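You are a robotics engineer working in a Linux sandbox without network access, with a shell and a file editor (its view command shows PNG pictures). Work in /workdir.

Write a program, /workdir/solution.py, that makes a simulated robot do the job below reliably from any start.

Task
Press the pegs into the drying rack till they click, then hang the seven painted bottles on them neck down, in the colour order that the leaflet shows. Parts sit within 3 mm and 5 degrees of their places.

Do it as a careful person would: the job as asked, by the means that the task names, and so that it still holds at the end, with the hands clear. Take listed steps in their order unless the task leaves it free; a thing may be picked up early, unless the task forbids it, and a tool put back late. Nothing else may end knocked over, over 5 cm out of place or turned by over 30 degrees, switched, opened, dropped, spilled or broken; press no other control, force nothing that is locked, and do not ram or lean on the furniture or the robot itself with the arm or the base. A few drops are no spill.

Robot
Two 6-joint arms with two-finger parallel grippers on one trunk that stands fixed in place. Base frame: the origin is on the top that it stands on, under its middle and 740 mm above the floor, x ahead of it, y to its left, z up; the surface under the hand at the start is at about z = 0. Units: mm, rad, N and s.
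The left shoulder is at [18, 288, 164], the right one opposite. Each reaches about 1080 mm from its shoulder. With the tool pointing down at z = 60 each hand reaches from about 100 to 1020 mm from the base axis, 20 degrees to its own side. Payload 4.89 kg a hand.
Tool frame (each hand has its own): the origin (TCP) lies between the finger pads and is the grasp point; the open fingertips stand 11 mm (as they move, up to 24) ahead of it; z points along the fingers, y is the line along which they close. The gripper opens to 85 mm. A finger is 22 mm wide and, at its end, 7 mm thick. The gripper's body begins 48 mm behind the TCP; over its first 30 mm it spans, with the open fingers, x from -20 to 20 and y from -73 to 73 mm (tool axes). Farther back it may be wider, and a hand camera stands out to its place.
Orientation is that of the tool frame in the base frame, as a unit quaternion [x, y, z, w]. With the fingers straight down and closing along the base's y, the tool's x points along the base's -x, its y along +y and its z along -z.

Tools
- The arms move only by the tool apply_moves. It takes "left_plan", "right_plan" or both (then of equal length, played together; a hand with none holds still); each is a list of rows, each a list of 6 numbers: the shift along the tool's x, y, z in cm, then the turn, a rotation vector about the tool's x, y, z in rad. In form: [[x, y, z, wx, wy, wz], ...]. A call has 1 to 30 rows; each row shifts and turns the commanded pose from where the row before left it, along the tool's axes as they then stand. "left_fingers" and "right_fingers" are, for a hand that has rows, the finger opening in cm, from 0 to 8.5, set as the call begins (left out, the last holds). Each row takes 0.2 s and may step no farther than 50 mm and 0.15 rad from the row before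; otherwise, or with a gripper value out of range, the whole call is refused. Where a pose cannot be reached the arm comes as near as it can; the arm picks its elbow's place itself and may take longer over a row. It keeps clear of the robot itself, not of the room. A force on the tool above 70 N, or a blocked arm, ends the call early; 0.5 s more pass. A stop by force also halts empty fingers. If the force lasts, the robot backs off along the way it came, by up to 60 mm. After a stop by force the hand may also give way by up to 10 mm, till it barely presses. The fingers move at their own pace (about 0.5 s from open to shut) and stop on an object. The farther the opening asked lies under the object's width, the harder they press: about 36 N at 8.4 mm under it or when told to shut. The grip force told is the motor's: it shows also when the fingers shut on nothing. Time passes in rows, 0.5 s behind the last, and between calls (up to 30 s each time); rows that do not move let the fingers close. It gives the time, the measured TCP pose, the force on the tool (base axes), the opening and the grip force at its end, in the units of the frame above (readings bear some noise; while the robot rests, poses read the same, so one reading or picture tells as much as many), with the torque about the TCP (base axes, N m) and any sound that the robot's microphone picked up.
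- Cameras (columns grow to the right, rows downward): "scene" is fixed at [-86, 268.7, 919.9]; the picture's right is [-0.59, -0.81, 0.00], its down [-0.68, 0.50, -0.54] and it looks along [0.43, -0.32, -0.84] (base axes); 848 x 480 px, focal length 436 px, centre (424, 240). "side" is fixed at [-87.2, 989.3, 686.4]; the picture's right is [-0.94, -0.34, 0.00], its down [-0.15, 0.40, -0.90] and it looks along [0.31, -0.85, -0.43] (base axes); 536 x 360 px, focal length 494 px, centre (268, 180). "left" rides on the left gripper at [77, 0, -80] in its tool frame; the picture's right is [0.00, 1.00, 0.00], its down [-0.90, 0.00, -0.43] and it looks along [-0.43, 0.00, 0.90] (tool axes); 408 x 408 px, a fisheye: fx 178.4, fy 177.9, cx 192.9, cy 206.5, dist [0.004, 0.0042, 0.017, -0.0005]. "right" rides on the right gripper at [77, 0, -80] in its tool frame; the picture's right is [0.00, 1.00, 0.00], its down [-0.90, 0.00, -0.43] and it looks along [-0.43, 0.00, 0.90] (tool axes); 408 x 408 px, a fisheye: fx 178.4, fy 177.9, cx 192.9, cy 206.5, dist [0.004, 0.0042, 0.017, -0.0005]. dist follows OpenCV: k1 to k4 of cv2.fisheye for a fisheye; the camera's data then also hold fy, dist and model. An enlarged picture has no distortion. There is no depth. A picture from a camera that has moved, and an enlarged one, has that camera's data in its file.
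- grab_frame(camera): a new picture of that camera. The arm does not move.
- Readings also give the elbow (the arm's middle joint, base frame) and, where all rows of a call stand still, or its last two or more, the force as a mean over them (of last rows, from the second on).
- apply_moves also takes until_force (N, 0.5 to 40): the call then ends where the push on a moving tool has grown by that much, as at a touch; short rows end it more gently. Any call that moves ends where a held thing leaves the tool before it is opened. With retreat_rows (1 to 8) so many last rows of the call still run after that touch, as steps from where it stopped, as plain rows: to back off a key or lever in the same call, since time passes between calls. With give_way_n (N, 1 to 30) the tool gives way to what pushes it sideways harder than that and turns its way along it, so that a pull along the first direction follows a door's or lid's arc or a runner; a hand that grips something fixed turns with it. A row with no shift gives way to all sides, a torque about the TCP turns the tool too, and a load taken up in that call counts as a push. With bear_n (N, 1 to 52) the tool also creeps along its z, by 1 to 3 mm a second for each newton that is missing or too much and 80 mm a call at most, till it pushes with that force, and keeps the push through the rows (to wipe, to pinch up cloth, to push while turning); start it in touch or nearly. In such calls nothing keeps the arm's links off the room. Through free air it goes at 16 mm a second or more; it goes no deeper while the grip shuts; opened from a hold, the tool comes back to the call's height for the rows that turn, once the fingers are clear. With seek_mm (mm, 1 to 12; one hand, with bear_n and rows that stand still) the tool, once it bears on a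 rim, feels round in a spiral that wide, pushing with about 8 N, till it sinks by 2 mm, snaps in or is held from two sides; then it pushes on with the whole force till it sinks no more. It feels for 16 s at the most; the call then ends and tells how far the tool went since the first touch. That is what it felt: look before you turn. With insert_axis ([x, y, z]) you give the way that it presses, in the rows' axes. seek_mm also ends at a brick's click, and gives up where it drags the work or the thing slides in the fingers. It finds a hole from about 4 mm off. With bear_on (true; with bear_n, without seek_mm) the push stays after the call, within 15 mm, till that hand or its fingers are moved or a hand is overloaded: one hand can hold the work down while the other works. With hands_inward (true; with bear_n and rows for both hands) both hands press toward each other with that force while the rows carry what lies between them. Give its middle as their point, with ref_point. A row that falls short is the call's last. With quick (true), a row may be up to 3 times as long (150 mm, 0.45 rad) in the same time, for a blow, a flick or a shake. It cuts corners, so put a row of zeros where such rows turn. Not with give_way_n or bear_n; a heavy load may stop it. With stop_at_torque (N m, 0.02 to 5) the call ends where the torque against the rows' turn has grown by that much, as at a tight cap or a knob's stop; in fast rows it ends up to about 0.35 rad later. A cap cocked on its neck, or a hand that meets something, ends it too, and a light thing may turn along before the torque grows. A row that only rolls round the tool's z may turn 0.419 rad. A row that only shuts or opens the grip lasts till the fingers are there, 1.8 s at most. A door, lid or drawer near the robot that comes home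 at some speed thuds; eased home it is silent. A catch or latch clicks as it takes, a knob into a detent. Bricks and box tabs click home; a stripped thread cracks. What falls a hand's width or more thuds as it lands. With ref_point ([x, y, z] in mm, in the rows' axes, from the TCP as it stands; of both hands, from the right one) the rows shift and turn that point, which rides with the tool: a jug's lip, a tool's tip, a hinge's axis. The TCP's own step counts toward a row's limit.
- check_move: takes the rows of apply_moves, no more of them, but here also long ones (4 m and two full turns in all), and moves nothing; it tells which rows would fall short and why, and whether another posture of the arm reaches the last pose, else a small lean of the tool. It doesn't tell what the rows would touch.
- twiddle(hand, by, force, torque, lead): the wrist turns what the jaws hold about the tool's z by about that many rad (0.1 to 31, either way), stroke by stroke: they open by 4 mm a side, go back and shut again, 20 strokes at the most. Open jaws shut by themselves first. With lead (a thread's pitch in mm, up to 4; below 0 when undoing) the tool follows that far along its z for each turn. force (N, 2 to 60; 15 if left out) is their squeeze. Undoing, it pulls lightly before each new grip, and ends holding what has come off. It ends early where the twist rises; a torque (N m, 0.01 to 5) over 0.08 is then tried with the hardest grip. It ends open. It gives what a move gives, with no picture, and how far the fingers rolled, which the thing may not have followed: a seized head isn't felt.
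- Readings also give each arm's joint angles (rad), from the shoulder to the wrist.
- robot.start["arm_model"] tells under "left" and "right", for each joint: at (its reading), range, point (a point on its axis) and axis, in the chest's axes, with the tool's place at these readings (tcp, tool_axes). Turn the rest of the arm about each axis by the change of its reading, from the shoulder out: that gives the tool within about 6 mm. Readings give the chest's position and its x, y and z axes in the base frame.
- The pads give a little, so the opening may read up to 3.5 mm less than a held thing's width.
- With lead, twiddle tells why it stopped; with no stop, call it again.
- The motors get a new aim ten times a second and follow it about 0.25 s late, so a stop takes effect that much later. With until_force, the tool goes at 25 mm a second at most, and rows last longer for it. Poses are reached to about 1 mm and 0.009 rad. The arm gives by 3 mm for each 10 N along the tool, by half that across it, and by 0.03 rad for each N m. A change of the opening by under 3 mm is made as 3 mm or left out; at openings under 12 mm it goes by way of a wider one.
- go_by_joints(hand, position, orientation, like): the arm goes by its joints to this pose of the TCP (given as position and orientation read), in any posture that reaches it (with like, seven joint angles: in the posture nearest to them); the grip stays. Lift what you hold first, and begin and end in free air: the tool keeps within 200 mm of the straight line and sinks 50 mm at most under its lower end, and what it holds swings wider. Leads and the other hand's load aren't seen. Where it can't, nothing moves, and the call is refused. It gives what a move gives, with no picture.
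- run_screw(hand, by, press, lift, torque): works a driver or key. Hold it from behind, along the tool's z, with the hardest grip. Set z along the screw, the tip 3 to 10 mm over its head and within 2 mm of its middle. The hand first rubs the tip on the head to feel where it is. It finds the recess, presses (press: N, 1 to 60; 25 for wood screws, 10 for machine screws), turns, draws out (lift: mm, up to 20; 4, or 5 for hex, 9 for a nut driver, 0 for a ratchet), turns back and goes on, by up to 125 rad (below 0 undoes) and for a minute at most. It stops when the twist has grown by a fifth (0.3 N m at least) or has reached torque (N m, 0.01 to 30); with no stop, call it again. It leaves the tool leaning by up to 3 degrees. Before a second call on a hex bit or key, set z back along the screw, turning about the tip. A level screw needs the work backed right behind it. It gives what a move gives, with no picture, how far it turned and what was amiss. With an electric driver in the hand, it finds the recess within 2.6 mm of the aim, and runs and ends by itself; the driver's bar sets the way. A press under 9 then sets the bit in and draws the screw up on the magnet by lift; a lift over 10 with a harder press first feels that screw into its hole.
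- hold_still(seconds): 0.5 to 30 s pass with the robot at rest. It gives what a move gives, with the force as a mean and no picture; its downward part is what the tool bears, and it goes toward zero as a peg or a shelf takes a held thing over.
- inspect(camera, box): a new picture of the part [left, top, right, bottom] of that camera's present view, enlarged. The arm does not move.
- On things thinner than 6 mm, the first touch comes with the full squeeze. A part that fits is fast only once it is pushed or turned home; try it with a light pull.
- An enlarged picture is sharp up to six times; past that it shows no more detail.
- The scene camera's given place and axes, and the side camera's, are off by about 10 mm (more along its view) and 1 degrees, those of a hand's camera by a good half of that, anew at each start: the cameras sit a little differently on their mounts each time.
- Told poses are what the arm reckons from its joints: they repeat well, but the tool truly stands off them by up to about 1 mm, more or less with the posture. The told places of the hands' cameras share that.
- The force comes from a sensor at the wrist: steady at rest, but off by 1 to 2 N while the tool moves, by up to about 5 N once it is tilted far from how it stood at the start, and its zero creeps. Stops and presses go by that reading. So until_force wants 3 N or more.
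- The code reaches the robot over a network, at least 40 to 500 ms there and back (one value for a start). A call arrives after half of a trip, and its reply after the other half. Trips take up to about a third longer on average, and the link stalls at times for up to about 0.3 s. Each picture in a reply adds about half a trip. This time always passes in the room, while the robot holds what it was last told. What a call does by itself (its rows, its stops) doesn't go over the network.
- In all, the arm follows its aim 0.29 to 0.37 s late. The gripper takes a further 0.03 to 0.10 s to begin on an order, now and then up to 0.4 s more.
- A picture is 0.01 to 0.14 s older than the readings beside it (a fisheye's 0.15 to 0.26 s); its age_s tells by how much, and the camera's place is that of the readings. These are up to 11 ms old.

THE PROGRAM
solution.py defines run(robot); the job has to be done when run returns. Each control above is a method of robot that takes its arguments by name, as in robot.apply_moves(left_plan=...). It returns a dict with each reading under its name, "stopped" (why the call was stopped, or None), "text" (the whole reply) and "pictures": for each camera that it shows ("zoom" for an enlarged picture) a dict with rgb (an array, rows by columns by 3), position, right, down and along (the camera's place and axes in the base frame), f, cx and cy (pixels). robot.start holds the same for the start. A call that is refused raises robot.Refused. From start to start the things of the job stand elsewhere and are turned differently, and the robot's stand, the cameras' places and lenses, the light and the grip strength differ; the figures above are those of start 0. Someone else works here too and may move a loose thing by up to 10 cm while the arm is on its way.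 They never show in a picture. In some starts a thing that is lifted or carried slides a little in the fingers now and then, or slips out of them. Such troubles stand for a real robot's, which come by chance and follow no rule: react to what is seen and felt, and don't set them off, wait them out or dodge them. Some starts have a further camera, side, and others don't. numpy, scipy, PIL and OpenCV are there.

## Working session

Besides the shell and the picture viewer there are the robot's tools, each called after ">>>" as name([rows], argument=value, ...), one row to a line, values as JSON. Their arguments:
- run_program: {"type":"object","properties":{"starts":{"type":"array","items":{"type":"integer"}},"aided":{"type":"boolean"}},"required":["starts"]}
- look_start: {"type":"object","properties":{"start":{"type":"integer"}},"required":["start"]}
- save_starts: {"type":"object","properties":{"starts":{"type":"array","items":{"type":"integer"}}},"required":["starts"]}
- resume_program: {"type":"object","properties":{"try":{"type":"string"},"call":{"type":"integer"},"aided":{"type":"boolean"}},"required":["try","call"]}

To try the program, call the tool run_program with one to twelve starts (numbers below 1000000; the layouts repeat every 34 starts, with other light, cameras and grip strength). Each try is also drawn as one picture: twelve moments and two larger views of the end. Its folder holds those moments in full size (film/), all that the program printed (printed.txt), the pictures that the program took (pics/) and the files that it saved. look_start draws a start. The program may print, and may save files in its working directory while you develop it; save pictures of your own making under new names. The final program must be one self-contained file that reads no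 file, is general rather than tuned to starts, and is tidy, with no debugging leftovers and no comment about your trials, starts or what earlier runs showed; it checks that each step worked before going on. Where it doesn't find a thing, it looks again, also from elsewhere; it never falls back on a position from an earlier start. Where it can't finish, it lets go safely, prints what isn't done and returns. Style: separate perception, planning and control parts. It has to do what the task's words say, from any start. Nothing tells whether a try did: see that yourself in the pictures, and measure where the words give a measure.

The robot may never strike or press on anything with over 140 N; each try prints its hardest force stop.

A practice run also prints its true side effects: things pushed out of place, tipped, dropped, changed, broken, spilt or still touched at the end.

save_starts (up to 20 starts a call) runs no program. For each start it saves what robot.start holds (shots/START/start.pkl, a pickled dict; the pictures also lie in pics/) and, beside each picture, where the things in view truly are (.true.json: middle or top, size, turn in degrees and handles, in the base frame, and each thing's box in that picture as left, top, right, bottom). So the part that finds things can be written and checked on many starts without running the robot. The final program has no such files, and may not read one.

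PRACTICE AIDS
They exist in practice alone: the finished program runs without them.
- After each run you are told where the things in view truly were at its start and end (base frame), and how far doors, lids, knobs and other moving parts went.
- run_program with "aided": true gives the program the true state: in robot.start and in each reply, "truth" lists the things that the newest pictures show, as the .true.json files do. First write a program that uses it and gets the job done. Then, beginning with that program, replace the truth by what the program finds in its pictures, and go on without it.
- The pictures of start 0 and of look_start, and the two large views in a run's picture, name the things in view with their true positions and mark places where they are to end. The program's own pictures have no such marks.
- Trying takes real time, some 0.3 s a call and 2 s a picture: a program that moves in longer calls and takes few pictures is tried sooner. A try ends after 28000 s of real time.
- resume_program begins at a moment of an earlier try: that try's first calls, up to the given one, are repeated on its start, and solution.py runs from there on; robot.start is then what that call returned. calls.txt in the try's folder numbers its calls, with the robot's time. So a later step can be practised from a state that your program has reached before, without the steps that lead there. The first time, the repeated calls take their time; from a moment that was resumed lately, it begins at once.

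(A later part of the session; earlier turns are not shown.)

```bash
cd /workdir; cat src/c2_rack.py src/c3_outline.py
```

```text
# ======================================================================================
# Perception: the rack's holes, and the hand cameras' mounts
# ======================================================================================

def hole_spots(view):
    """Pixel middles of the dark round spots that would have a hole's size on the rack's top."""
    grey = cv2.GaussianBlur(view.rgb.astype(np.float32).mean(2), (0, 0), 0.7)
    width = int(np.clip(4.5 * HOLE_RADIUS * view.scale(view.on_level(view.centre, RACK_SIZE[2])), 7, 90)) | 1
    ground = cv2.morphologyEx(grey, cv2.MORPH_CLOSE, np.ones((width, width)))
    labels, _ = ndimage.label(ndimage.binary_fill_holes(grey < 0.68 * ground))
    spots = []
    for label, box in enumerate(ndimage.find_objects(labels), 1):
        pixels = np.argwhere(labels[box] == label)[:, ::-1] + [box[1].start, box[0].start]
        if len(pixels) > 10 and view.holds(pixels).all():
            points = view.on_level(pixels, RACK_SIZE[2])[:, :2]
            low, high = 2 * np.sqrt(np.abs(np.linalg.eigvalsh(np.cov(points.T)))) / HOLE_RADIUS
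            if low > 0.7 and high < min(1.35, 1.35 * low):
                spots.append(view.project(np.r_[points.mean(0), RACK_SIZE[2]]))
    return np.reshape(spots, (-1, 2))


def match_pattern(points, pattern, scales, tolerance):
    """Lay a pattern on as many of the points as can be; all are complex numbers. Returns how many of its points are
    met, its origin and its turn."""
    best = (0, 0.0, 0j, 0.0)
    one, two = np.nonzero(~np.eye(len(points), dtype=bool))
    for a, b in itertools.combinations(pattern, 2):
        factor = (points[two] - points[one]) / (b - a)
        keep = (np.abs(factor) > scales[0]) & (np.abs(factor) < scales[1])
        factor, origin = factor[keep], (points[one] - factor * a)[keep]
        if keep.any():
            misses = np.abs((origin[:, None] + factor[:, None] * pattern)[..., None] - points).min(-1)
            count, spread = (misses < tolerance).sum(1), np.minimum(misses, tolerance).sum(1)
            k = np.lexsort((spread, -count))[0]
            best = max(best, (count[k], -spread[k], origin[k], np.angle(factor[k])), key=lambda match: match[:2])
    return best[0], best[2], best[3]


def find_rack(views):
    """The rough pose of the empty rack's top, or None."""
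    points = np.concatenate([view.on_level(hole_spots(view), RACK_SIZE[2]) for view in views])
    count, origin, turn = match_pattern(points[:, :2] @ [1, 1j], HOLES[:, :2] @ [1, 1j], (0.93, 1.07), 5.0)
    return pose_of([origin.real, origin.imag, RACK_SIZE[2]], heading(turn), Z) if count == len(HOLES) else None


def match_holes(view, spots, rack, tolerance):
    """The holes that have a spot within so many mm of them: their numbers, and the spots."""
    misses = norm(place(rack, HOLES)[:, None] - view.on_level(spots, rack[2, 3]))
    found = np.flatnonzero((misses < tolerance).any(1))
    return found, spots[misses[found].argmin(1)] if len(found) else spots[:0]


def calibrate(views, rack, trims):
    """Fit the rack's pose and the cameras' mounts to the holes in these views; the arm may stand a little off its
    told place in each. The trims are set. Returns the rack's pose and, by camera, how many views agree with it."""
    spots, start = [hole_spots(view) for view in views], rack
    spread = np.r_[50, 50, 0.7, 0.3, np.tile([5, 5, 10, 0.008, 0.008, 0.008], 2), np.full(3 * len(views), 0.7)]

    def unpack(vector):
        trims["left"].mount, trims["right"].mount = pose_from_vector(vector[4:16].reshape(2, 6))
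        return start @ pose_from_vector(np.r_[vector[:3], 0, 0, vector[3]])

    def misses(vector):
        holes = place(unpack(vector), HOLES)
        return [(view.project(holes[found] + off) - pixels) / view.scale(holes[found])[:, None]
                for view, (found, pixels), off in zip(views, matches, vector[16:].reshape(-1, 3))]

    vector = np.zeros(len(spread))
    for tolerance in (22, 6, 4):
        matches = [match_holes(view, seen, unpack(vector), tolerance) for view, seen in zip(views, spots)]
        vector = optimize.least_squares(lambda v: np.r_[np.concatenate(misses(v)).ravel() / 0.2, v / spread], vector,
                                        loss="soft_l1", f_scale=2.0, x_scale=spread).x
    agreeing = [view.camera for view, miss, off in zip(views, misses(vector), vector[16:].reshape(-1, 3))
                if (norm(miss) < 1).sum() >= 4 and norm(off) < 3.5]
    return unpack(vector), {hand: agreeing.count(hand) for hand in HANDS}


def rack_tint(views, rack):
    """A camera's tint, from how the rack's cream top looks in its views."""
    points = place(rack, np.array(list(itertools.product((-55, 0, 55), range(-125, 126, 10), [0]))))
    rgb = np.concatenate([sample(view.rgb, view.project(points[view.shows(points)])) for view in views])
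    tones = np.log(rgb + 10.0) - np.log(RACK_COLOUR + 10.0)
    unclipped = tones[rgb.max(1) < 250]
    cast = np.median(unclipped - unclipped.mean(1, keepdims=True), 0) if len(unclipped) > 20 else np.zeros(3)
    return cast + np.median(tones.mean(1))


# ======================================================================================
# Perception: laying known outlines on a picture's edges
# ======================================================================================

class Edges:
    """How clear an edge of each direction is at each pixel of a picture, from 0 to 1."""

    DIRECTIONS, FAINT = 12, 0.012

    def __init__(self, rgb):
        red, green, blue = np.moveaxis(np.log(cv2.GaussianBlur(rgb.astype(np.float32), (0, 0), 0.9) + 14), -1, 0)
        tones = np.dstack([(red + green + blue) / 3, 1.5 * (red - green), red + green - 2 * blue])
        self.slopes = np.stack([cv2.Sobel(tones, -1, *way, scale=1 / 8) for way in ((1, 0), (0, 1))], -1)
        dx, dy = self.slopes[..., 0], self.slopes[..., 1]
        cos2, sin2 = (dx * dx - dy * dy).sum(2), 2 * (dx * dy).sum(2)
        energy = cv2.GaussianBlur((dx * dx + dy * dy).sum(2), (0, 0), 3)
        strength, angle = np.hypot(cos2, sin2), np.arctan2(sin2, cos2)
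        clarity = np.minimum(strength / (2 * energy + self.FAINT ** 2), 1)
        self.maps = {0: np.array([255 * clarity * np.exp(4 * (np.cos(angle - 2 * np.pi * k / self.DIRECTIONS) - 1))
                                  for k in range(self.DIRECTIONS)]).astype(np.uint8)}

    def within(self, reach):
        """The clearest edges within about so many pixels."""
        reach = int(np.clip(reach, 0, 16) + 0.4)
        if reach not in self.maps:
            disc = cv2.getStructuringElement(cv2.MORPH_ELLIPSE, (2 * reach + 1,) * 2)
            self.maps[reach] = np.array([cv2.blur(cv2.dilate(one, disc), (reach | 1,) * 2) for one in self.maps[0]])
        return self.maps[reach]

    def at(self, pixels, normals, reach):
        maps = self.within(reach)
        direction = np.rint(np.arctan2(normals[..., 1], normals[..., 0]) / np.pi * self.DIRECTIONS).astype(int)
        x, y = (np.clip(np.rint(pixels[..., k]), 0, maps.shape[2 - k] - 1).astype(int) for k in (0, 1))
        return maps[direction % self.DIRECTIONS, y, x] / 255

    def nearest(self, pixels, normals, reach):
        """How far along each normal the likeliest edge lies, in pixels, and how clear it is."""
        steps = np.arange(-reach - 0.5, reach + 0.6, 0.25)
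        along = np.array([-1.5, 0, 1.5])[:, None, None] * (normals[:, ::-1] * [1, -1])
        lines = (pixels + along)[:, :, None] + steps[:, None] * normals[:, None]
        slope = sum(sample(np.ascontiguousarray(self.slopes[..., k]), lines).mean(0) * normals[:, k, None, None] for k in (0, 1))
        slope = norm(slope)
        peaks = np.pad((slope[:, 1:-1] >= slope[:, :-2]) & (slope[:, 1:-1] >= slope[:, 2:]), ((0, 0), (1, 1)))
        best = (peaks * np.minimum(slope, 6 * self.FAINT) * np.exp(-0.5 * (steps / reach) ** 2)).argmax(1)
        near = np.maximum(slope - 0.8 * slope[np.arange(len(best)), best, None], 0) * (np.abs(steps - steps[best, None]) < 1.3)
        shift = near @ steps / np.maximum(near.sum(1), 1e-9)
        return shift, peaks.any(1) * self.at(pixels + shift[:, None] * normals, normals, 0)


def ring(middle, axis, radius, count):
    """Points on a circle, and its tangents there."""
    first, second = across(axis)
    turns = np.arange(count)[:, None] * 2 * np.pi / count
    outward = np.cos(turns) * first + np.sin(turns) * second
    return middle + radius * outward, np.cross(axis, outward)


def part_outline(part, eye, exposed=None):
    """Points on a part's outline as it is seen from the eye, and the outline's tangents there. The function exposed
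    tells which points stand free of what holds the part."""
    shape, axis = part.shape, part.axis
    up = dot(eye - part.foot, axis)
    toward = eye - part.foot - up * axis
    height = np.arange(3, shape.length - 2, 2.0)
    radius, slope = shape.radius_at(height), (shape.radius_at(height + 2) - shape.radius_at(height - 2)) / 4
    cosine = (radius - slope * (height - up)) / max(norm(toward), 1e-6)
    height, radius, slope, cosine = (values[np.abs(cosine) < 0.95, None] for values in (height, radius, slope, cosine))
    pieces = []
    for side in (-1, 1):
        outward = cosine * unit(toward) + side * np.sqrt(1 - cosine ** 2) * np.cross(axis, unit(toward))
        pieces.append((part.point(height[:, 0]) + radius * outward, unit(outward - slope * axis)))
    for height, radius in shape.profile:
        points, tangents = ring(part.point(height), axis, radius, 48)
        normals = unit(np.cross(tangents, points - eye))
        pieces.append((points, normals * np.sign(dot(normals, points - part.point(height)))[:, None]))
    points, normals = map(np.concatenate, zip(*pieces))
    sight = unit(points - eye)
    depths = np.sinh(np.linspace(-4, 4, 41))[:, None, None] * shape.length / 30
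    clear = part_distance(points + 0.15 * normals + depths * sight, part).min(0) > 0
    if exposed:
        clear &= exposed(points)
    pieces = [(points[clear], np.cross(sight, normals)[clear])]
    if dot(unit(eye - part.end), axis) > 0.35:
        pieces += [ring(part.end, axis, radius, 32) for radius in (shape.bore, shape.radius_at(shape.length - 1)) if radius]
    return tuple(map(np.concatenate, zip(*pieces)))


def part_balls(parts):
    """Balls (x, y, z, radius) that fill these parts."""
    return np.reshape([(*part.point(height), part.shape.radius_at(height)) for part in parts
                       for height in np.arange(0.7 * part.shape.radius, part.shape.length - 4, 0.6 * part.shape.radius + 2)], (-1, 4))


class Trace:
    """An outline in one view: evenly spread points of it that can be seen, with their tangents."""

    def __init__(self, view, points, tangents, screens):
        pixels = view.project(points)
        spacing = max(4.0, np.ptp(pixels, axis=0).max() / 45)
        turn = np.arctan2(*(view.project(points + 0.1 * tangents) - pixels).T) % np.pi
        even = np.unique(np.c_[pixels // spacing, turn // 0.8], axis=0, return_index=True)[1]
        seen = even[view.holds(pixels[even], 4) & ~hidden(view.eye, points[even], np.r_[view.balls, screens])]
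        self.view, self.points, self.tangents, self.share = view, points[seen], tangents[seen], len(seen) / len(even)
        self.scale = view.scale(points.mean(0))

    def lines(self, poses):
        """Pixels and normals of the outline when it is moved by each of the poses."""
        turns = np.swapaxes(poses[..., :3, :3], -1, -2)
        points = self.points @ turns + poses[..., None, :3, 3]
        pixels = self.view.project(points)
        return pixels, unit(self.view.project(points + 0.1 * self.tangents @ turns) - pixels)[..., ::-1] * [1, -1]

    def clarity(self, poses, reach):
        """How clear an edge each point has within so many mm."""
        pixels, normals = self.lines(poses)
        return self.view.edges.at(pixels, normals, reach * self.scale) * self.view.holds(pixels)


@dataclass
class Fit:
    """The move that lays an outline best on the edges, the edges' mean clarity along it, and in how many views' worth
    of pictures it can be seen."""

    move: np.ndarray
    clarity: float = 0.0
    seen: float = 0.0


def fit_outline(views, outline, frame, spread, screens=NO_BALLS, tries=1500):
    """Find the move of a thing that lays its outline on the edges of these views.

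    outline(move, eye) gives its points and tangents. Spread tells how far it may be shifted along and turned about each
    axis of the frame, as standard deviations. Screens are balls that may hide it."""
    spread, random = np.asarray(spread, float), np.random.default_rng(0)
    free = np.flatnonzero(spread)

    def moves(vectors):
        full = np.zeros(vectors.shape[:-1] + (6,))
        full[..., free] = vectors * spread[free]
        return frame @ pose_from_vector(full) @ np.linalg.inv(frame)

    def traced(vector):
        traces = [Trace(view, *outline(moves(vector), view.eye), screens) for view in views]
        return [trace for trace in traces if trace.share > 0.2], np.linalg.inv(moves(vector))

    def clarity(vectors, reach):
        return np.concatenate([trace.clarity(moves(vectors) @ back, reach) for trace in traces], -1).mean(-1)

    def shifts(vector):
        return np.concatenate([dot(trace.lines(moves(vector) @ back)[0] - pixels, normals)
                               for trace, (pixels, normals) in zip(traces, lines)])

    vector = np.zeros(len(free))
    traces, back = traced(vector)
    if not traces:
        return Fit(np.eye(4))
    lines = [trace.lines(np.eye(4)) for trace in traces]
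    scales = np.concatenate([np.full(len(trace.points), trace.scale) for trace in traces])
    slopes = np.array([shifts(0.01 * step) / 0.01 / scales for step in np.eye(len(free))]).T
    # The search starts wide on blurred edges and narrows, most in those directions in which the outline moves most.
    stiffness = slopes.T @ slopes / len(slopes)
    reach, finest = 0.45 * np.sqrt(np.trace(stiffness) / len(free)), 1.2 / np.median(scales)
    vectors = random.normal(size=(tries, len(free))) * random.uniform(0.3, 1.6, (tries, 1))
    while True:
        worth = clarity(vectors, max(reach, finest)) - 0.004 * dot(vectors, vectors)
        best = vectors[np.argsort(-worth)[:tries // 30]]
        if reach < 0.7 * finest:
            break
        scatter = np.linalg.cholesky(np.linalg.inv(4 * np.eye(len(free)) + stiffness / (0.6 * reach) ** 2))
        vectors, reach = np.r_[best, np.repeat(best, 14, 0) + random.normal(size=(14 * len(best), len(free))) @ scatter.T], reach * 0.55
    vector = best[0]
    for reach in (4, 2.5, 2):
        traces, back = traced(vector)
        if not traces:
            return Fit(np.eye(4))
        lines = [trace.lines(np.eye(4)) for trace in traces]
        wanted, weight = map(np.concatenate, zip(*[trace.view.edges.nearest(*line, reach) for trace, line in zip(traces, lines)]))
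        slopes, step = np.array([shifts(vector + 0.01 * step) / 0.01 for step in np.eye(len(free))]).T, np.zeros(len(free))
        for _ in range(6):
            trust = 0.25 * weight / (1 + ((slopes @ step - wanted) / (0.3 * reach)) ** 2)
            step = np.linalg.solve(slopes.T * trust @ slopes + np.eye(len(free)), slopes.T @ (trust * wanted) - vector)
        vector = vector + step
    return Fit(moves(vector), clarity(vector, finest), sum(trace.share for trace in traces))


def fit_part(views, part, frame, spread, others=(), exposed=None, tries=1500):
    """The part where its outline lies best on the edges, and the fit."""
    fit = fit_outline(views, lambda move, eye: part_outline(part.moved(move), eye, exposed), frame, spread,
                      part_balls([other for other in others if other is not part]), tries)
    return part.moved(fit.move), fit
```

```bash
cd /workdir; cat src/c4_find.py
```

```text
# ======================================================================================
# Perception: finding the parts and reading the leaflet
# ======================================================================================

TABLE_X, TABLE_Y = (-40.0, 680.0), (-780.0, 680.0)


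def level_grid(step, height):
    return np.stack(np.meshgrid(np.arange(*TABLE_X, step), np.arange(*TABLE_Y, step), [height], indexing="ij"), -1)[:, :, 0]


def sweep(views, places, outline, reach):
    """For each place, the mean clarity of the edges within so many mm of an outline that is set there.
    outline(places, eye) gives points and tangents, as arrays of places by points."""
    total, weight = np.zeros((2,) + places.shape[:-1])
    for view in views:
        shown = view.shows(places)
        if shown.any():
            points, tangents = outline(places[shown], view.eye)
            pixels = view.project(points)
            ahead, scale = view.project(points + tangents) - pixels, np.median(view.scale(places[shown]))
            counts = view.holds(pixels) * np.clip(4 * norm(ahead) / scale - 0.6, 0, 1)
            total[shown] += (counts * view.edges.at(pixels, ahead[..., ::-1] * [1, -1], reach * scale)).mean(-1)
            weight[shown] += counts.mean(-1)
    return total / (weight + 0.3)


def peg_sides(axis, heights):
    """The outline, for a sweep, of a peg's two sides at these distances along its axis."""

    def outline(places, eye):
        points = places[:, None] + np.multiply.outer(heights, axis)
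        aside = LONG_PEG.radius * unit(np.cross(axis, eye - points))
        return np.concatenate([points - aside, points + aside], 1), axis

    return outline


def best_apart(places, worth, least, spacing, count):
    """The indices of the best places that are worth at least so much and lie that far apart."""
    left, chosen = np.flatnonzero(worth >= least), []
    while len(left) and len(chosen) < count:
        chosen.append(left[np.argmax(worth[left])])
        left = left[norm(places[left] - places[chosen[-1]]) > spacing]
    return chosen


def views_of(views, points, count=5):
    """The views that show most of these points, one from each standpoint."""
    chosen = []
    shares = [view.shows(points).mean() - norm(view.project(points.mean(0)) / view.size - 0.5) / 100 for view in views]
    for index in np.argsort(shares)[::-1]:
        if shares[index] > 0.3 and all(norm(views[index].eye - view.eye) > 5 for view in chosen):
            chosen.append(views[index])
    return chosen[:count]


def colour_at(views, points, screens=NO_BALLS):
    """The name of the paint at these points, or "" if too few of them can be seen."""
    tones = [view.tones(sample(view.rgb, view.project(points[view.shows(points, screens)]))) for view in views]
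    red, green, blue = np.concatenate(tones + [np.zeros((0, 3))]).T
    if len(red) < len(points) / 3:
        return ""
    pink, azure = np.mean((red + blue - 2 * green > 0.17) & (red > green + 0.08)), np.mean((blue > red + 0.1) & (green > red + 0.08))
    if max(pink, azure) > 0.25:
        return "pink" if pink > azure else "blue"
    return "white" if np.median(green) > np.log(100) else "black"


def paint_of(views, bottle, others):
    """A bottle's colour, taken mostly from its shoulder, where it has no label."""
    ring_points = [ring(bottle.point(height), bottle.axis, 0.6 * bottle.shape.radius_at(height), 8)[0]
                   for height in bottle.shape.length * np.array([0.12, 0.3, 0.5, 0.58, 0.64, 0.7, 0.76])]
    return colour_at(views, np.concatenate(ring_points), part_balls([other for other in others if other is not bottle]))


def level_frame(part):
    """An upright frame at a part's middle; its x runs along a part that lies."""
    return pose_of(part.middle, part.axis if part.lying else X, Z)


def refit(views, part, shift, others=(), rise=0.7, lean=0.004, tries=1500):
    """Fit a resting part that may be off by about so much sideways, in height and, if it stands, in lean."""
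    turns = [0, rise / 100, shift / 45] if part.lying else [lean, lean, 0]
    floor = HOLDER_TOP if part.shape in PEGS and not part.lying else -np.inf
    return fit_part(views_of(views, part.point(np.linspace(0.3, 1, 5) * part.shape.length)), part, level_frame(part),
                    [shift, shift, rise, *turns], others, lambda points: points[:, 2] > floor, tries)


def fit_load(views, part, tool):
    """Fit a held part: as it is thought to lie in the fingers, or, if that is clearly better, as slid or swung in them."""
    pads, best = place(tool, 6 * Z), None

    def exposed(points):
        return norm(points - pads) > (21 if part.shape in PEGS else 0)

    for shift, slide, swing, tries in ((1.2, 0.8, 0.012, 500), (3, 4, 0.06, 1500), (8, 8, 0.35, 4000)):
        seen, fit = fit_part(views, part, tool, [shift, 0.6, slide, 0.006, swing, 0.006], (), exposed, tries)
        if best is None or fit.clarity > best[1].clarity + 0.07:
            best = seen, fit
        if best[1].clarity > 0.78:
            break
    return best


def overlap(one, two):
    return part_distance(one.point(np.linspace(0.15, 0.85, 8) * one.shape.length), two).min() < 0.5 * one.shape.radius


def clearest(fitted, known, least):
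    """Of these (part, fit) pairs, the parts that are clearly seen and lie neither in a clearer one nor in a known one."""
    kept = []
    for part, fit in sorted(fitted, key=lambda pair: -pair[1].clarity):
        if fit.clarity > least and fit.seen > 0.7 and not any(overlap(part, other) for other in [*known, *kept]):
            kept.append(part)
    return kept


def wooden(views, points):
    """Whether each point has the colour of wood in most of the views that show it."""
    votes = np.zeros(points.shape[:-1])
    for view in views:
        shown = view.shows(points)
        red, _, blue = view.tones(sample(view.rgb, view.project(points[shown]))).T
        votes[shown] += np.where(red - blue > 0.2, 1, -1)
    return votes > 0


def peg_clarity(views, feet, heights, reach=1.5):
    """How clear the sides of upright pegs with these feet are, at these heights above the feet."""
    return sweep(views, feet + heights.mean() * Z, peg_sides(Z, heights - heights.mean()), reach)


def find_holder(views, room):
    """The floors of the holder's row of slots, found by the pegs that stand in them, or None."""
    step, heights = 2.0, np.arange(43, 133, 12)
    grid = level_grid(step, HOLDER_FLOOR)
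    likely, worth = (room.distance(grid + 88 * Z) > 12) & wooden(views, grid + 88 * Z), np.zeros(grid.shape[:2], np.float32)
    worth[likely] = peg_clarity(views, grid[likely], heights, 1.2)
    places, slots = grid.reshape(-1, 3), np.arange(len(HOLES)) * HOLDER_PITCH
    peaks = places[best_apart(places, worth.ravel(), 0.2, 14, 25)]
    if not len(peaks):
        return None
    ways = heading(np.arange(0, np.pi, 0.008))[:, None, None]
    rows = (peaks[:, None, None, None] + (slots - slots[:, None])[..., None] * ways).reshape(-1, len(slots), 3)
    row = rows[np.argmax(sample(worth, (rows - grid[0, 0])[..., [1, 0]] / step).mean(1))]
    moves = pose_from_vector(np.random.default_rng(0).normal(size=(400, 6)) * [1.2, 1.2, 0, 0, 0, 0.008])
    rows = np.array([row.mean(0) + place(move, row - row.mean(0)) for move in moves])
    return rows[np.argsort(peg_clarity(views, rows, heights, 0.5).mean(1))[-15:]].mean(0)


def standing_pegs(views, feet):
    """The pegs that are seen to stand on these feet, the clearest first."""
    lower, upper = peg_clarity(views, feet, np.arange(43, 133, 12)), peg_clarity(views, feet, np.arange(142, 163, 2))
    return [Part(LONG_PEG if upper[i] > 0.48 else SHORT_PEG, feet[i], Z) for i in np.argsort(-lower) if lower[i] > 0.42]


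def thickness(views, points):
    """How many mm each point lies within painted things, in the view in which that is least."""
    least = np.full(points.shape[:-1], np.inf)
    for view in views:
        shown = view.shows(points)
        if shown.any():
            depth = sample(view.paint_depth(), view.project(points[shown])) / view.scale(points[shown])
            least[shown] = np.minimum(least[shown], depth)
    return np.where(np.isfinite(least), least, 0)


def is_gone(views, bottle, others=()):
    """Whether these views show bare table where the bottle's body should be."""
    points = bottle.point(np.array([0.25, 0.35, 0.45]) * bottle.shape.length)
    screens = part_balls([other for other in others if other is not bottle]) + [0, 0, 0, 4]
    views = [view for view in views if view.shows(points, screens).all()]
    return bool(views) and thickness(views, points).max() < 0


def bottle_guesses(views, room):
    """Bottles, standing and lying, that would fill the painted things in these views."""
    step, level = 4.0, BOARD_TOP / 2
    grid = level_grid(step, 26.0)
    plane = np.minimum(thickness(views, grid), replace(room, floor=-100).distance(grid) + 5).astype(np.float32)
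    seeds = grid[(plane > 8) & (plane < 33) & (plane > ndimage.maximum_filter(plane, 5) - 4)]
    guesses = []
    for shape in BOTTLES if len(seeds) else ():
        heights = np.linspace(-0.08, 1.08, 12) * shape.length
        wanted = -part_distance(np.multiply.outer(heights, Z), Part(shape, 0 * Z, Z))

        def worth(found):
            return -np.nanmean(np.clip(wanted - found, 0, 15) + 0.4 * np.clip(found - wanted, 0, 10), -1)

        feet = seeds * [1, 1, 0] + level * Z
        worths = worth(np.where(heights > 15, thickness(views, feet[:, None] + heights[:, None] * Z), np.nan))
        guesses += [Part(shape, feet[i], Z) for i in best_apart(feet, worths, -6, 30, 16)]
        axes = np.repeat(heading(np.arange(36) * np.pi / 18), len(seeds), 0)
        feet = np.tile(feet, (36, 1)) + shape.radius * Z - 0.3 * shape.length * axes
        points = feet[:, None] + heights[:, None] * axes[:, None]
        worths = worth(sample(plane, (points - grid[0, 0])[..., [1, 0]] / step))
        guesses += [Part(shape, feet[i], axes[i]) for i in best_apart(np.c_[points[:, 0], points[:, -1]], worths, -3.5, 60, 12)]
    return guesses


def settle(views, part, others):
    """Fit a part anew as resting right on the table or on the board, unless it clearly rests on something else."""
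    axis = unit(part.axis * [1, 1, 0]) if part.lying else Z
    fitted = [refit(views, replace(part, foot=np.r_[part.foot[:2], level + part.shape.radius * part.lying], axis=axis), 2,
                    others, rise=0.3, tries=300) for level in (0.0, BOARD_TOP)]
    best, free = max(fitted, key=lambda pair: pair[1].clarity), refit(views, part, 2, others, rise=4, tries=600)
    return free if free[1].clarity > best[1].clarity + 0.1 else best


def find_bottles(views, room):
    """The loose bottles, with their colours, that lie or stand where the room is free; the clearest first."""
    fitted = [refit(views, guess, 5, room.parts, rise=4, tries=600) for guess in bottle_guesses(views, room)]
    likely = clearest(fitted, room.parts, 0.4)
    fitted = [settle(views, part, room.parts + [other for other in likely if other is not part]) for part in likely]
    found = clearest(fitted, room.parts, 0.6)
    return [replace(part, colour=paint_of(views, part, room.parts + found)) for part in found]


def plan_outline(plan):
    """Points and tangents of the leaflet's plan of the rack: its frame, and a disc for each bottle."""
    pieces = [ring(hole, Z, shape.radius, 12) for hole, shape in zip(HOLES, BOTTLE_FOR)]
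    for side, (way, out, half, length) in itertools.product((-1, 1), ((X, Y, 150, 55), (Y, X, 70, 135))):
        points = side * half * out + np.arange(-length, length + 1, 22.5)[:, None] * way
        pieces.append((points, np.tile(way, (len(points), 1))))
    points, tangents = map(np.concatenate, zip(*pieces))
    return place(plan, PLAN_SCALE * points), tangents @ plan[:3, :3].T


def find_plan(views, screens=NO_BALLS):
    """The pose of the leaflet's plan of the rack, with its axes as those of the rack that it shows, or None."""
    up = np.sin(LEAFLET_LEAN) * X + np.cos(LEAFLET_LEAN) * Z
    places = level_grid(4, PLAN_UP * up[2]).reshape(-1, 3)
    places = places[places[:, 0] > 350]
    points, tangents = plan_outline(pose_of(0 * Z, up, np.cross(up, Y)))
    worth = sweep(views, places, lambda places, eye: (places[:, None] + points[::2], tangents[::2]), 2.5)
    found = []
    for spot in places[best_apart(places, worth, 0.3, 20, 3)]:
        plan = pose_of(spot, up, np.cross(up, Y))
        fit = fit_outline(views_of(views, place(plan, PLAN_SCALE * HOLES)), lambda move, eye: plan_outline(move @ plan),
                          pose_of(spot, X, Z), [4, 4, 1, 0, 0.005, 0.06], screens)
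        found.append((fit.clarity, fit.move @ plan))
    clarity, plan = max(found, key=lambda pair: pair[0], default=(0, None))
    return plan if clarity > 0.55 else None


def read_plan(views, plan, screens):
    """The colour of each disc of the plan; "" where it is not seen."""
    return [colour_at(views, place(plan, PLAN_SCALE * np.concatenate([ring(hole, Z, radius, 8)[0] for radius in (4, 11)])), screens)
            for hole in HOLES]
```

```bash
cd /workdir; cat src/g_scout.py src/h_handler.py
```

```text
class Scout:
    """Takes the cameras about, and keeps the bench true to what they see."""

    SPOTS = (("left", 130), ("left", 400), ("right", -130), ("right", -400), ("right", -660), ("left", -130))
    SHIFTS = ((0, 0, 0), (-80, 130, 0), (50, -110, 0))

    def __init__(self, rig, mover, bench):
        self.rig, self.mover, self.bench = rig, mover, bench

    def overview(self, shift):
        """Pictures of the whole table from above, each part of it from two or three standpoints."""
        views = []
        for hand, y in self.SPOTS:
            spot = np.array([330.0, y, 0]) + shift
            if self.mover.look_from([hand], spot, (460, 540), (0, 0.25, 0.5, 0.75), lambda poses, lines: -4000 * lines[:, 2]):
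                views += [self.rig.close_up(hand, spot + [dx, dy, 0], 165) for dx in (-130, 130) for dy in (-115, 115)]
        return views

    def overviews(self, first=None):
        """Yields the given overview, and then fresh ones from other standpoints for as long as they are asked for."""
        yield first or self.overview(self.SHIFTS[0])
        yield from map(self.overview, self.SHIFTS[1:])

    def look_around(self, hands, points, border, count, distances, leans, earlier=()):
        """Pictures of these points from standpoints as unlike each other, and the earlier views', as can be."""
        middle, views = np.mean(points, 0), []

        def novelty(poses, lines):
            known = [*earlier, *views]
            turned = np.min([angle_between(poses[:, :3, 1], view.pose[:3, 0]) for view in known] or [0], 0)
            apart = np.min([angle_between(lines, middle - view.eye) for view in known] or [0], 0)
            return 900 * np.minimum(turned, 1.5) + 1500 * np.minimum(apart, 0.6)

        for _ in range(count):
            hand = self.mover.look_from(hands, middle, distances, leans, novelty)
            if hand:
                views.append(self.rig.close_up(hand, points, border))
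        return views

    def free_room(self, parts=()):
        """The room that loose parts cannot be in: the fixtures, the robot's feet, and these parts."""
        feet = [(pose_of(arm.base * [1, 1, 0], X, Z), np.array([60, 60, 200])) for arm in self.rig.arms.values()]
        return Room([*parts, *self.bench.pegs.values(), *self.bench.bottles.values()], [*self.bench.fixtures(), *feet])

    def survey(self):
        """Find the rack, the holder and the leaflet, trim the cameras, and find the loose parts."""
        bench, mover, views = self.bench, self.mover, []
        mover.guard_shoulders()
        for hand in HANDS:
            mover.unfold(hand)
        for fresh in self.overviews():
            views += fresh
            bench.rack = find_rack(views) if views else None
            if bench.rack is not None:
                break
        else:
            raise Trouble("the rack is not found")
        bench.loose = [guess for guess in bottle_guesses(fresh, self.free_room()) if not guess.lying]
        mover.limit_pans()
        self.trim_cameras(views)
        for views in self.overviews(fresh):
            slots = find_holder(views, self.free_room())
            pegs = [] if slots is None else standing_pegs(views, slots)
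            plan = find_plan(views, part_balls(pegs))
            if plan is not None and len(pegs) >= len(HOLES) - 1:
                break
        else:
            raise Trouble("the leaflet or the pegs' holder is not found")
        bench.slots, bench.plan = slots, plan
        bench.loose += pegs
        self.read_leaflet(views)
        self.search(views)

    def trim_cameras(self, overview):
        """Find each hand camera's true mount and its tint, and the rack's exact pose, from pictures of its holes."""
        bench, views = self.bench, {hand: [] for hand in HANDS}
        overview = [view for view in overview if view.shows(place(bench.rack, HOLES)).sum() >= 3]
        wanting = dict.fromkeys(HANDS, 5)
        for _ in range(3):
            for hand, count in wanting.items():
                views[hand] += self.look_around([hand], place(bench.rack, HOLES), 22, count, (250, 320, 390), (0, 0.4, 0.7), views[hand])
            bench.rack, agreeing = calibrate(views["left"] + views["right"] + overview, bench.rack, self.rig.trims)
            wanting = {hand: 2 for hand in HANDS if agreeing[hand] < 4 or not views[hand]}
            if not wanting:
                break
        else:
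            raise Trouble("a camera gets too few good sights of the rack")
        for hand in HANDS:
            self.rig.trims[hand].tint = rack_tint(views[hand], bench.rack)

    def read_leaflet(self, views=()):
        """Read the colour order; where these views do not show it all, from near by."""
        bench = self.bench
        for _ in range(3):
            bench.order = read_plan(views, bench.plan, part_balls(bench.parts))
            if all(bench.order):
                return
            views = self.look_around(HANDS, place(bench.plan, PLAN_SCALE * HOLES), 130, 2, (330, 400), (0.4, 0.65), views)
            plan = find_plan(views, part_balls(bench.parts))
            bench.plan = bench.plan if plan is None else plan
        raise Trouble("the leaflet's colour order cannot be read")

    def search(self, views=None):
        """Find the loose parts afresh, looking again from elsewhere while some are missing."""
        bench, bottles = self.bench, []
        if views is None:
            self.mover.guard_shoulders()
        for views in self.overviews(views):
            pegs = self.loose_pegs(views)
            fresh = [self.second_look(views, bottle) for bottle in find_bottles(views, self.free_room(pegs))]
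            bottles = fresh + [old for old in bottles if not any(overlap(old, new) for new in fresh) and not is_gone(views, old)]
            wanted = Counter(shape for shape, _ in bench.wanted().elements())
            bench.loose = [part for shape, count in wanted.items()
                           for part in [part for part in pegs + bottles if part.shape is shape][:count]]
            if not bench.missing():
                break
            if len(bench.loose) == wanted.total():
                self.read_leaflet()
                if not bench.missing():
                    break
        self.mover.limit_pans()

    def loose_pegs(self, views):
        bench = self.bench
        wanted = Counter(shape for shape, _ in bench.wanted().elements() if shape in PEGS)
        pegs = standing_pegs(views, bench.slots) if wanted else []
        return pegs

    def second_look(self, views, part):
        """A part that only one standpoint shows is looked at from another, to tell how high it rests."""
        points = part.point(np.linspace(0, part.shape.length, 5))
        views = views_of(views, points)
        if sum(view.shows(points).mean() for view in views) > 1.7:
            return part
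        views += self.look_around(HANDS, points, part.shape.radius + 20, 1, (330, 420, 520), (0, 0.3, 0.6), views)
        return settle(views, part, [])[0]

    def confirm(self, hand, part):
        """Where a loose part is seen to be from close by; it and its neighbours have to be still in their places."""
        rig, bench = self.rig, self.bench
        wide = rig.picture(hand)
        for bottle in bench.loose:
            if bottle.shape in BOTTLES and norm(bottle.middle - part.middle) < 220 and is_gone([wide], bottle, bench.parts):
                raise Moved(f"the {bottle} is no longer in its place")
        view = rig.close_up(hand, [part.foot, part.end], part.shape.radius + 15)
        seen, fit = refit([view], part, 1.5 if part.shape in PEGS else 3, bench.parts)
        if fit.clarity < 0.5:
            raise Moved(f"the {part} is not seen in its place")
        return seen

    def measure_load(self, hand, helper=None):
        """See how the load lies in the fingers, with the hand's own camera and that of a helper."""
        rig, part = self.rig, self.rig.held(hand)
        views = [rig.close_up(one, [part.foot, part.end], part.shape.radius + 15) for one in (hand, helper) if one]
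        seen, fit = fit_load(views, part, rig.pose(hand))
        if fit.clarity > 0.45:
            rig.load[hand] = seen.moved(np.linalg.inv(rig.pose(hand)))

    def sight_place(self, hand, index):
        """How far a laden hand's camera sees a hole of the rack, or the peg in it, off its known place."""
        rig, bench = self.rig, self.bench
        hole, peg, others = bench.hole(index), bench.pegs.get(index), [*bench.parts, rig.held(hand)]
        view = rig.close_up(hand, [hole, peg.end] if peg else hole, 25)
        if peg:
            fit = refit([view], peg, 1.5, others, rise=0.3, lean=0.001)[1]
        else:
            fit = fit_outline([view], lambda move, eye: ring(place(move, hole), Z, HOLE_RADIUS, 32), pose_of(hole, X, Z),
                              [2, 2, 0, 0, 0, 0], part_balls(others))
        top = peg.end if peg else hole
        return (place(fit.move, top) - top) * [1, 1, 0] * (fit.clarity > 0.55 and fit.seen > 0.45)

    def look_at_rack(self):
        """Pictures of the rack and what is on it, from three sides."""
        corners = place(self.bench.rack, np.r_[HOLES, HOLES + 150 * Z])
        return self.look_around(HANDS, corners, 35, 3, (340, 420, 500), (0.3, 0.55, 0.8))

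    def hanging_at(self, views, index):
        """The bottle that these views show on that peg, with its colour, or None."""
        bench = self.bench
        others = [bottle for place_index, bottle in bench.bottles.items() if place_index != index]
        seen, fit = refit(views, bench.hung_bottle(index), 2, others, rise=1.5, lean=0.015)
        return replace(seen, colour=paint_of(views, seen, others)) if fit.clarity > 0.5 else None


class Handler:
    """The steps of the work, each with a check that it has worked."""

    TOUCH, PRESS, SIGHTING = 6.0, 50.0, 46.0

    def __init__(self, rig, mover, scout, bench):
        self.rig, self.mover, self.scout, self.bench = rig, mover, scout, bench

    def close_on(self, hand, pose, part, width):
        """Feel forward to the pose, shut the fingers and make sure that they hold the part."""
        rig, start = self.rig, self.rig.aim[hand]
        stopped = rig.feel(hand, pose, self.TOUCH)
        opening, short = rig.gap(hand), norm(rig.pose(hand)[:3, 3] - pose[:3, 3])
        if not stopped or short < 4:
            if -5 < rig.set_gap(hand, 0) - width < 5:
                return
            stopped = f"the fingers shut to {rig.gap(hand):.0f} mm"
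            rig.set_gap(hand, opening)
        rig.slide(hand, start, rest=0)
        raise Moved(f"the {hand} hand missed the {part}: {stopped}")

    def let_go(self, hand, play):
        """Open the fingers by that much each and back the hand off."""
        rig = self.rig
        rig.load[hand] = None
        rig.set_gap(hand, rig.gap(hand) + 2 * play + 1)
        self.mover.check(rig.slide(hand, backed_off(rig.aim[hand], BACK_OFF), 160))

    def take(self, part, reach):
        """Look at a loose part once more from just above it, grip it and lift it."""
        rig, hand, load = self.rig, reach.hand, reach.grip.load
        self.mover.go(hand, reach.clear, [rig.arms[hand].joints(reach.pose), reach.raised], reach.opening)
        seen = self.scout.confirm(hand, part)
        pose = nearest_holding_pose(reach.pose, part.moved(np.linalg.inv(reach.pose)), seen)
        self.mover.check(rig.slide(hand, backed_off(pose, BACK_OFF - 15), gap=reach.opening, rest=0))
        self.close_on(hand, pose, part, reach.grip.width)
        self.bench.loose.remove(part)
        rig.load[hand] = replace(load, colour=part.colour)
        self.mover.check(rig.slide(hand, shifted(rig.aim[hand], reach.lift), 150))
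        if part.lying:
            self.scout.measure_load(hand)

    def pass_on(self, giver, grip, bound_for):
        """Give the load to the other hand, which takes it with that grip and is then bound for that posture."""
        rig, mover, taker = self.rig, self.mover, other_hand(giver)
        opening = grip.width + 2 * PASSING_PLAY
        found = meetings(rig.bulk(giver), rig.load[giver], Bulk(rig.arms[taker], opening), grip,
                         (rig.joints(giver), bound_for), mover.room())
        for meeting in itertools.islice(found, 4):
            mover.go(giver, meeting.giving, [meeting.leaving])
            if mover.travel(taker, meeting.clear, [meeting.taking], opening):
                break
            rig.arms[taker].failed.append(meeting.clear)
        else:
            raise Blocked("the hands find no place to meet")
        self.scout.measure_load(giver, helper=taker)
        part = rig.held(giver)
        pose = nearest_holding_pose(rig.arms[taker].pose(meeting.taking), grip.load, part)
        mover.check(rig.slide(taker, backed_off(pose, BACK_OFF - 15), gap=opening, rest=0))
        self.close_on(taker, pose, part, grip.width)
        rig.load[taker] = replace(grip.load, colour=part.colour)
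        self.let_go(giver, 10)

    def carry_to(self, hand, goal, plays):
        """Carry the load to high above the goal, in a posture from which the hand can go straight down to it."""
        rig, mover = self.rig, self.mover
        height = np.clip(-dot(rig.load[hand].foot, rig.load[hand].axis), 10, goal.shape.length - 10)
        options = reaches(hand, rig.arms[hand], goal, [Grip(rig.load[hand], height, 0)], plays, mover.room())
        if not options:
            raise Blocked(f"the {hand} hand has no room to put the {goal} in its place")
        reach = min(options, key=lambda reach: reach.cost + 0.15 * travel(rig.joints(hand), reach.raised))
        mover.go(hand, reach.raised, [rig.arms[hand].joints(reach.pose)])

    def line_up(self, hand, index, goal, entry):
        """Bring the load to just over the entry's height, in line with its place as the hand's camera sees both.
        Returns the pose that has it at its goal."""
        rig, mover = self.rig, self.mover
        self.carry_to(hand, goal, MOUNTING_PLAYS)
        rise, off = entry - min(goal.foot[2], goal.end[2]), np.zeros(3)
        for _ in range(4):
            over = replace(goal, foot=goal.foot + off + (rise + self.SIGHTING) * Z)
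            mover.check(rig.slide(hand, nearest_holding_pose(rig.aim[hand], rig.load[hand], over), rest=2))
            self.scout.measure_load(hand)
            off = self.scout.sight_place(hand, index)
            held = rig.held(hand)
            if max(norm((point - goal.foot - off)[:2]) for point in (held.foot, held.end)) < 2.5:
                break
        seat = nearest_holding_pose(rig.aim[hand], rig.load[hand], replace(goal, foot=goal.foot + off))
        mover.check(rig.slide(hand, shifted(seat, (rise + 10) * Z), rest=0))
        return seat

    def plant_peg(self, hand, index):
        """Stick the held peg into a hole, deep enough to stand there."""
        rig, goal = self.rig, self.bench.seated_peg(index)
        seat = self.line_up(hand, index, goal, RACK_SIZE[2])
        hover = rig.aim[hand]
        rig.feel(hand, seat, 8, step=2.5)
        self.mover.check()
        short = rig.pose(hand)[2, 3] - seat[2, 3]
        if short > HOLE_DEPTH - 6:
            self.mover.check(rig.slide(hand, hover, rest=0))
            raise Trouble(f"the {goal} does not go into its hole")
        self.bench.pegs[index] = replace(goal, foot=goal.foot + short * Z)
        self.let_go(hand, 4)

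    def press_peg(self, index):
        """Press a peg that stands in its hole home with the shut fingertips."""
        rig, mover, peg, goal = self.rig, self.mover, self.bench.pegs[index], self.bench.seated_peg(index)
        options = [(cost + travel(rig.joints(hand), q), hand, q) for hand in HANDS
                   for cost, q in press_postures(rig.arms[hand], peg, rig.aim[hand][:3, 0], mover.room().without(peg))]
        if not options:
            raise Blocked(f"no hand has room to press the {peg}")
        _, hand, q = min(options, key=lambda option: option[0])
        mover.go(hand, q, gap=0)
        over, tips = rig.arms[hand].pose(q), fingertip_reach(0)
        for seconds in (1.6, 3.0):
            mover.check(rig.slide(hand, backed_off(over, 8 - PRESS_HOVER), gap=0, rest=0))
            rig.feel(hand, backed_off(over, -PRESS_HOVER - HOLE_DEPTH), 4)
            clicked = rig.press(hand, self.PRESS, seconds)
            proud = place(rig.pose(hand), tips * Z)[2] - goal.end[2]
            mover.check(rig.slide(hand, over))
            if proud < (2.0 if clicked else 0.0):
                self.bench.pegs[index] = goal
                return self.bench.clicked.add(index)
        raise Trouble(f"the {peg} does not click home")

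    def hang_bottle(self, hand, index):
        """Lower the held bottle over a peg till the peg bears it, and let go."""
        rig, goal = self.rig, self.bench.hung_bottle(index)
        seat = self.line_up(hand, index, goal, self.bench.pegs[index].end[2])
        hover = rig.aim[hand]
        rig.feel(hand, shifted(seat, -8 * Z), 4, step=5)
        self.mover.check()
        if rig.pose(hand)[2, 3] - seat[2, 3] > 10:
            self.mover.check(rig.slide(hand, hover, rest=0))
            raise Trouble(f"the {goal} does not go over its peg")
        self.bench.bottles[index] = goal
        self.let_go(hand, 4)

    def set_down(self, hand):
        """Put the load on a clear spot of the table, as it hangs in the hand, and let go."""
        rig, mover, load = self.rig, self.mover, self.rig.load[hand]
        spots = level_grid(40, 0.0).reshape(-1, 3)
        spots = spots[(spots[:, 0] > 150) & (spots[:, 0] < 400) & (spots[:, 1] < self.bench.rack[1, 3])]
        spots = spots[replace(mover.room(), floor=-100).distance(spots + 20 * Z) > 75]
        axes = heading(np.arange(4) * np.pi / 2) if load.lying else [-np.sign(load.axis[2]) * Z]
        for spot, axis in itertools.product(sorted(spots, key=lambda spot: norm(spot - rig.held(hand).middle))[:30], axes):
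            height = load.shape.radius if load.lying else load.shape.length / 2
            goal = replace(load, foot=spot + height * Z - load.shape.length / 2 * axis, axis=axis)
            try:
                self.carry_to(hand, goal, MOUNTING_PLAYS)
            except Blocked:
                continue
            seat = nearest_holding_pose(rig.aim[hand], load, goal)
            mover.check(rig.slide(hand, shifted(seat, 60 * Z), rest=0))
            rig.feel(hand, shifted(seat, -8 * Z), 4)
            mover.check()
            self.bench.loose.append(rig.held(hand))
            return self.let_go(hand, 6)
        raise Blocked(f"there is no clear spot for the {load}")
```

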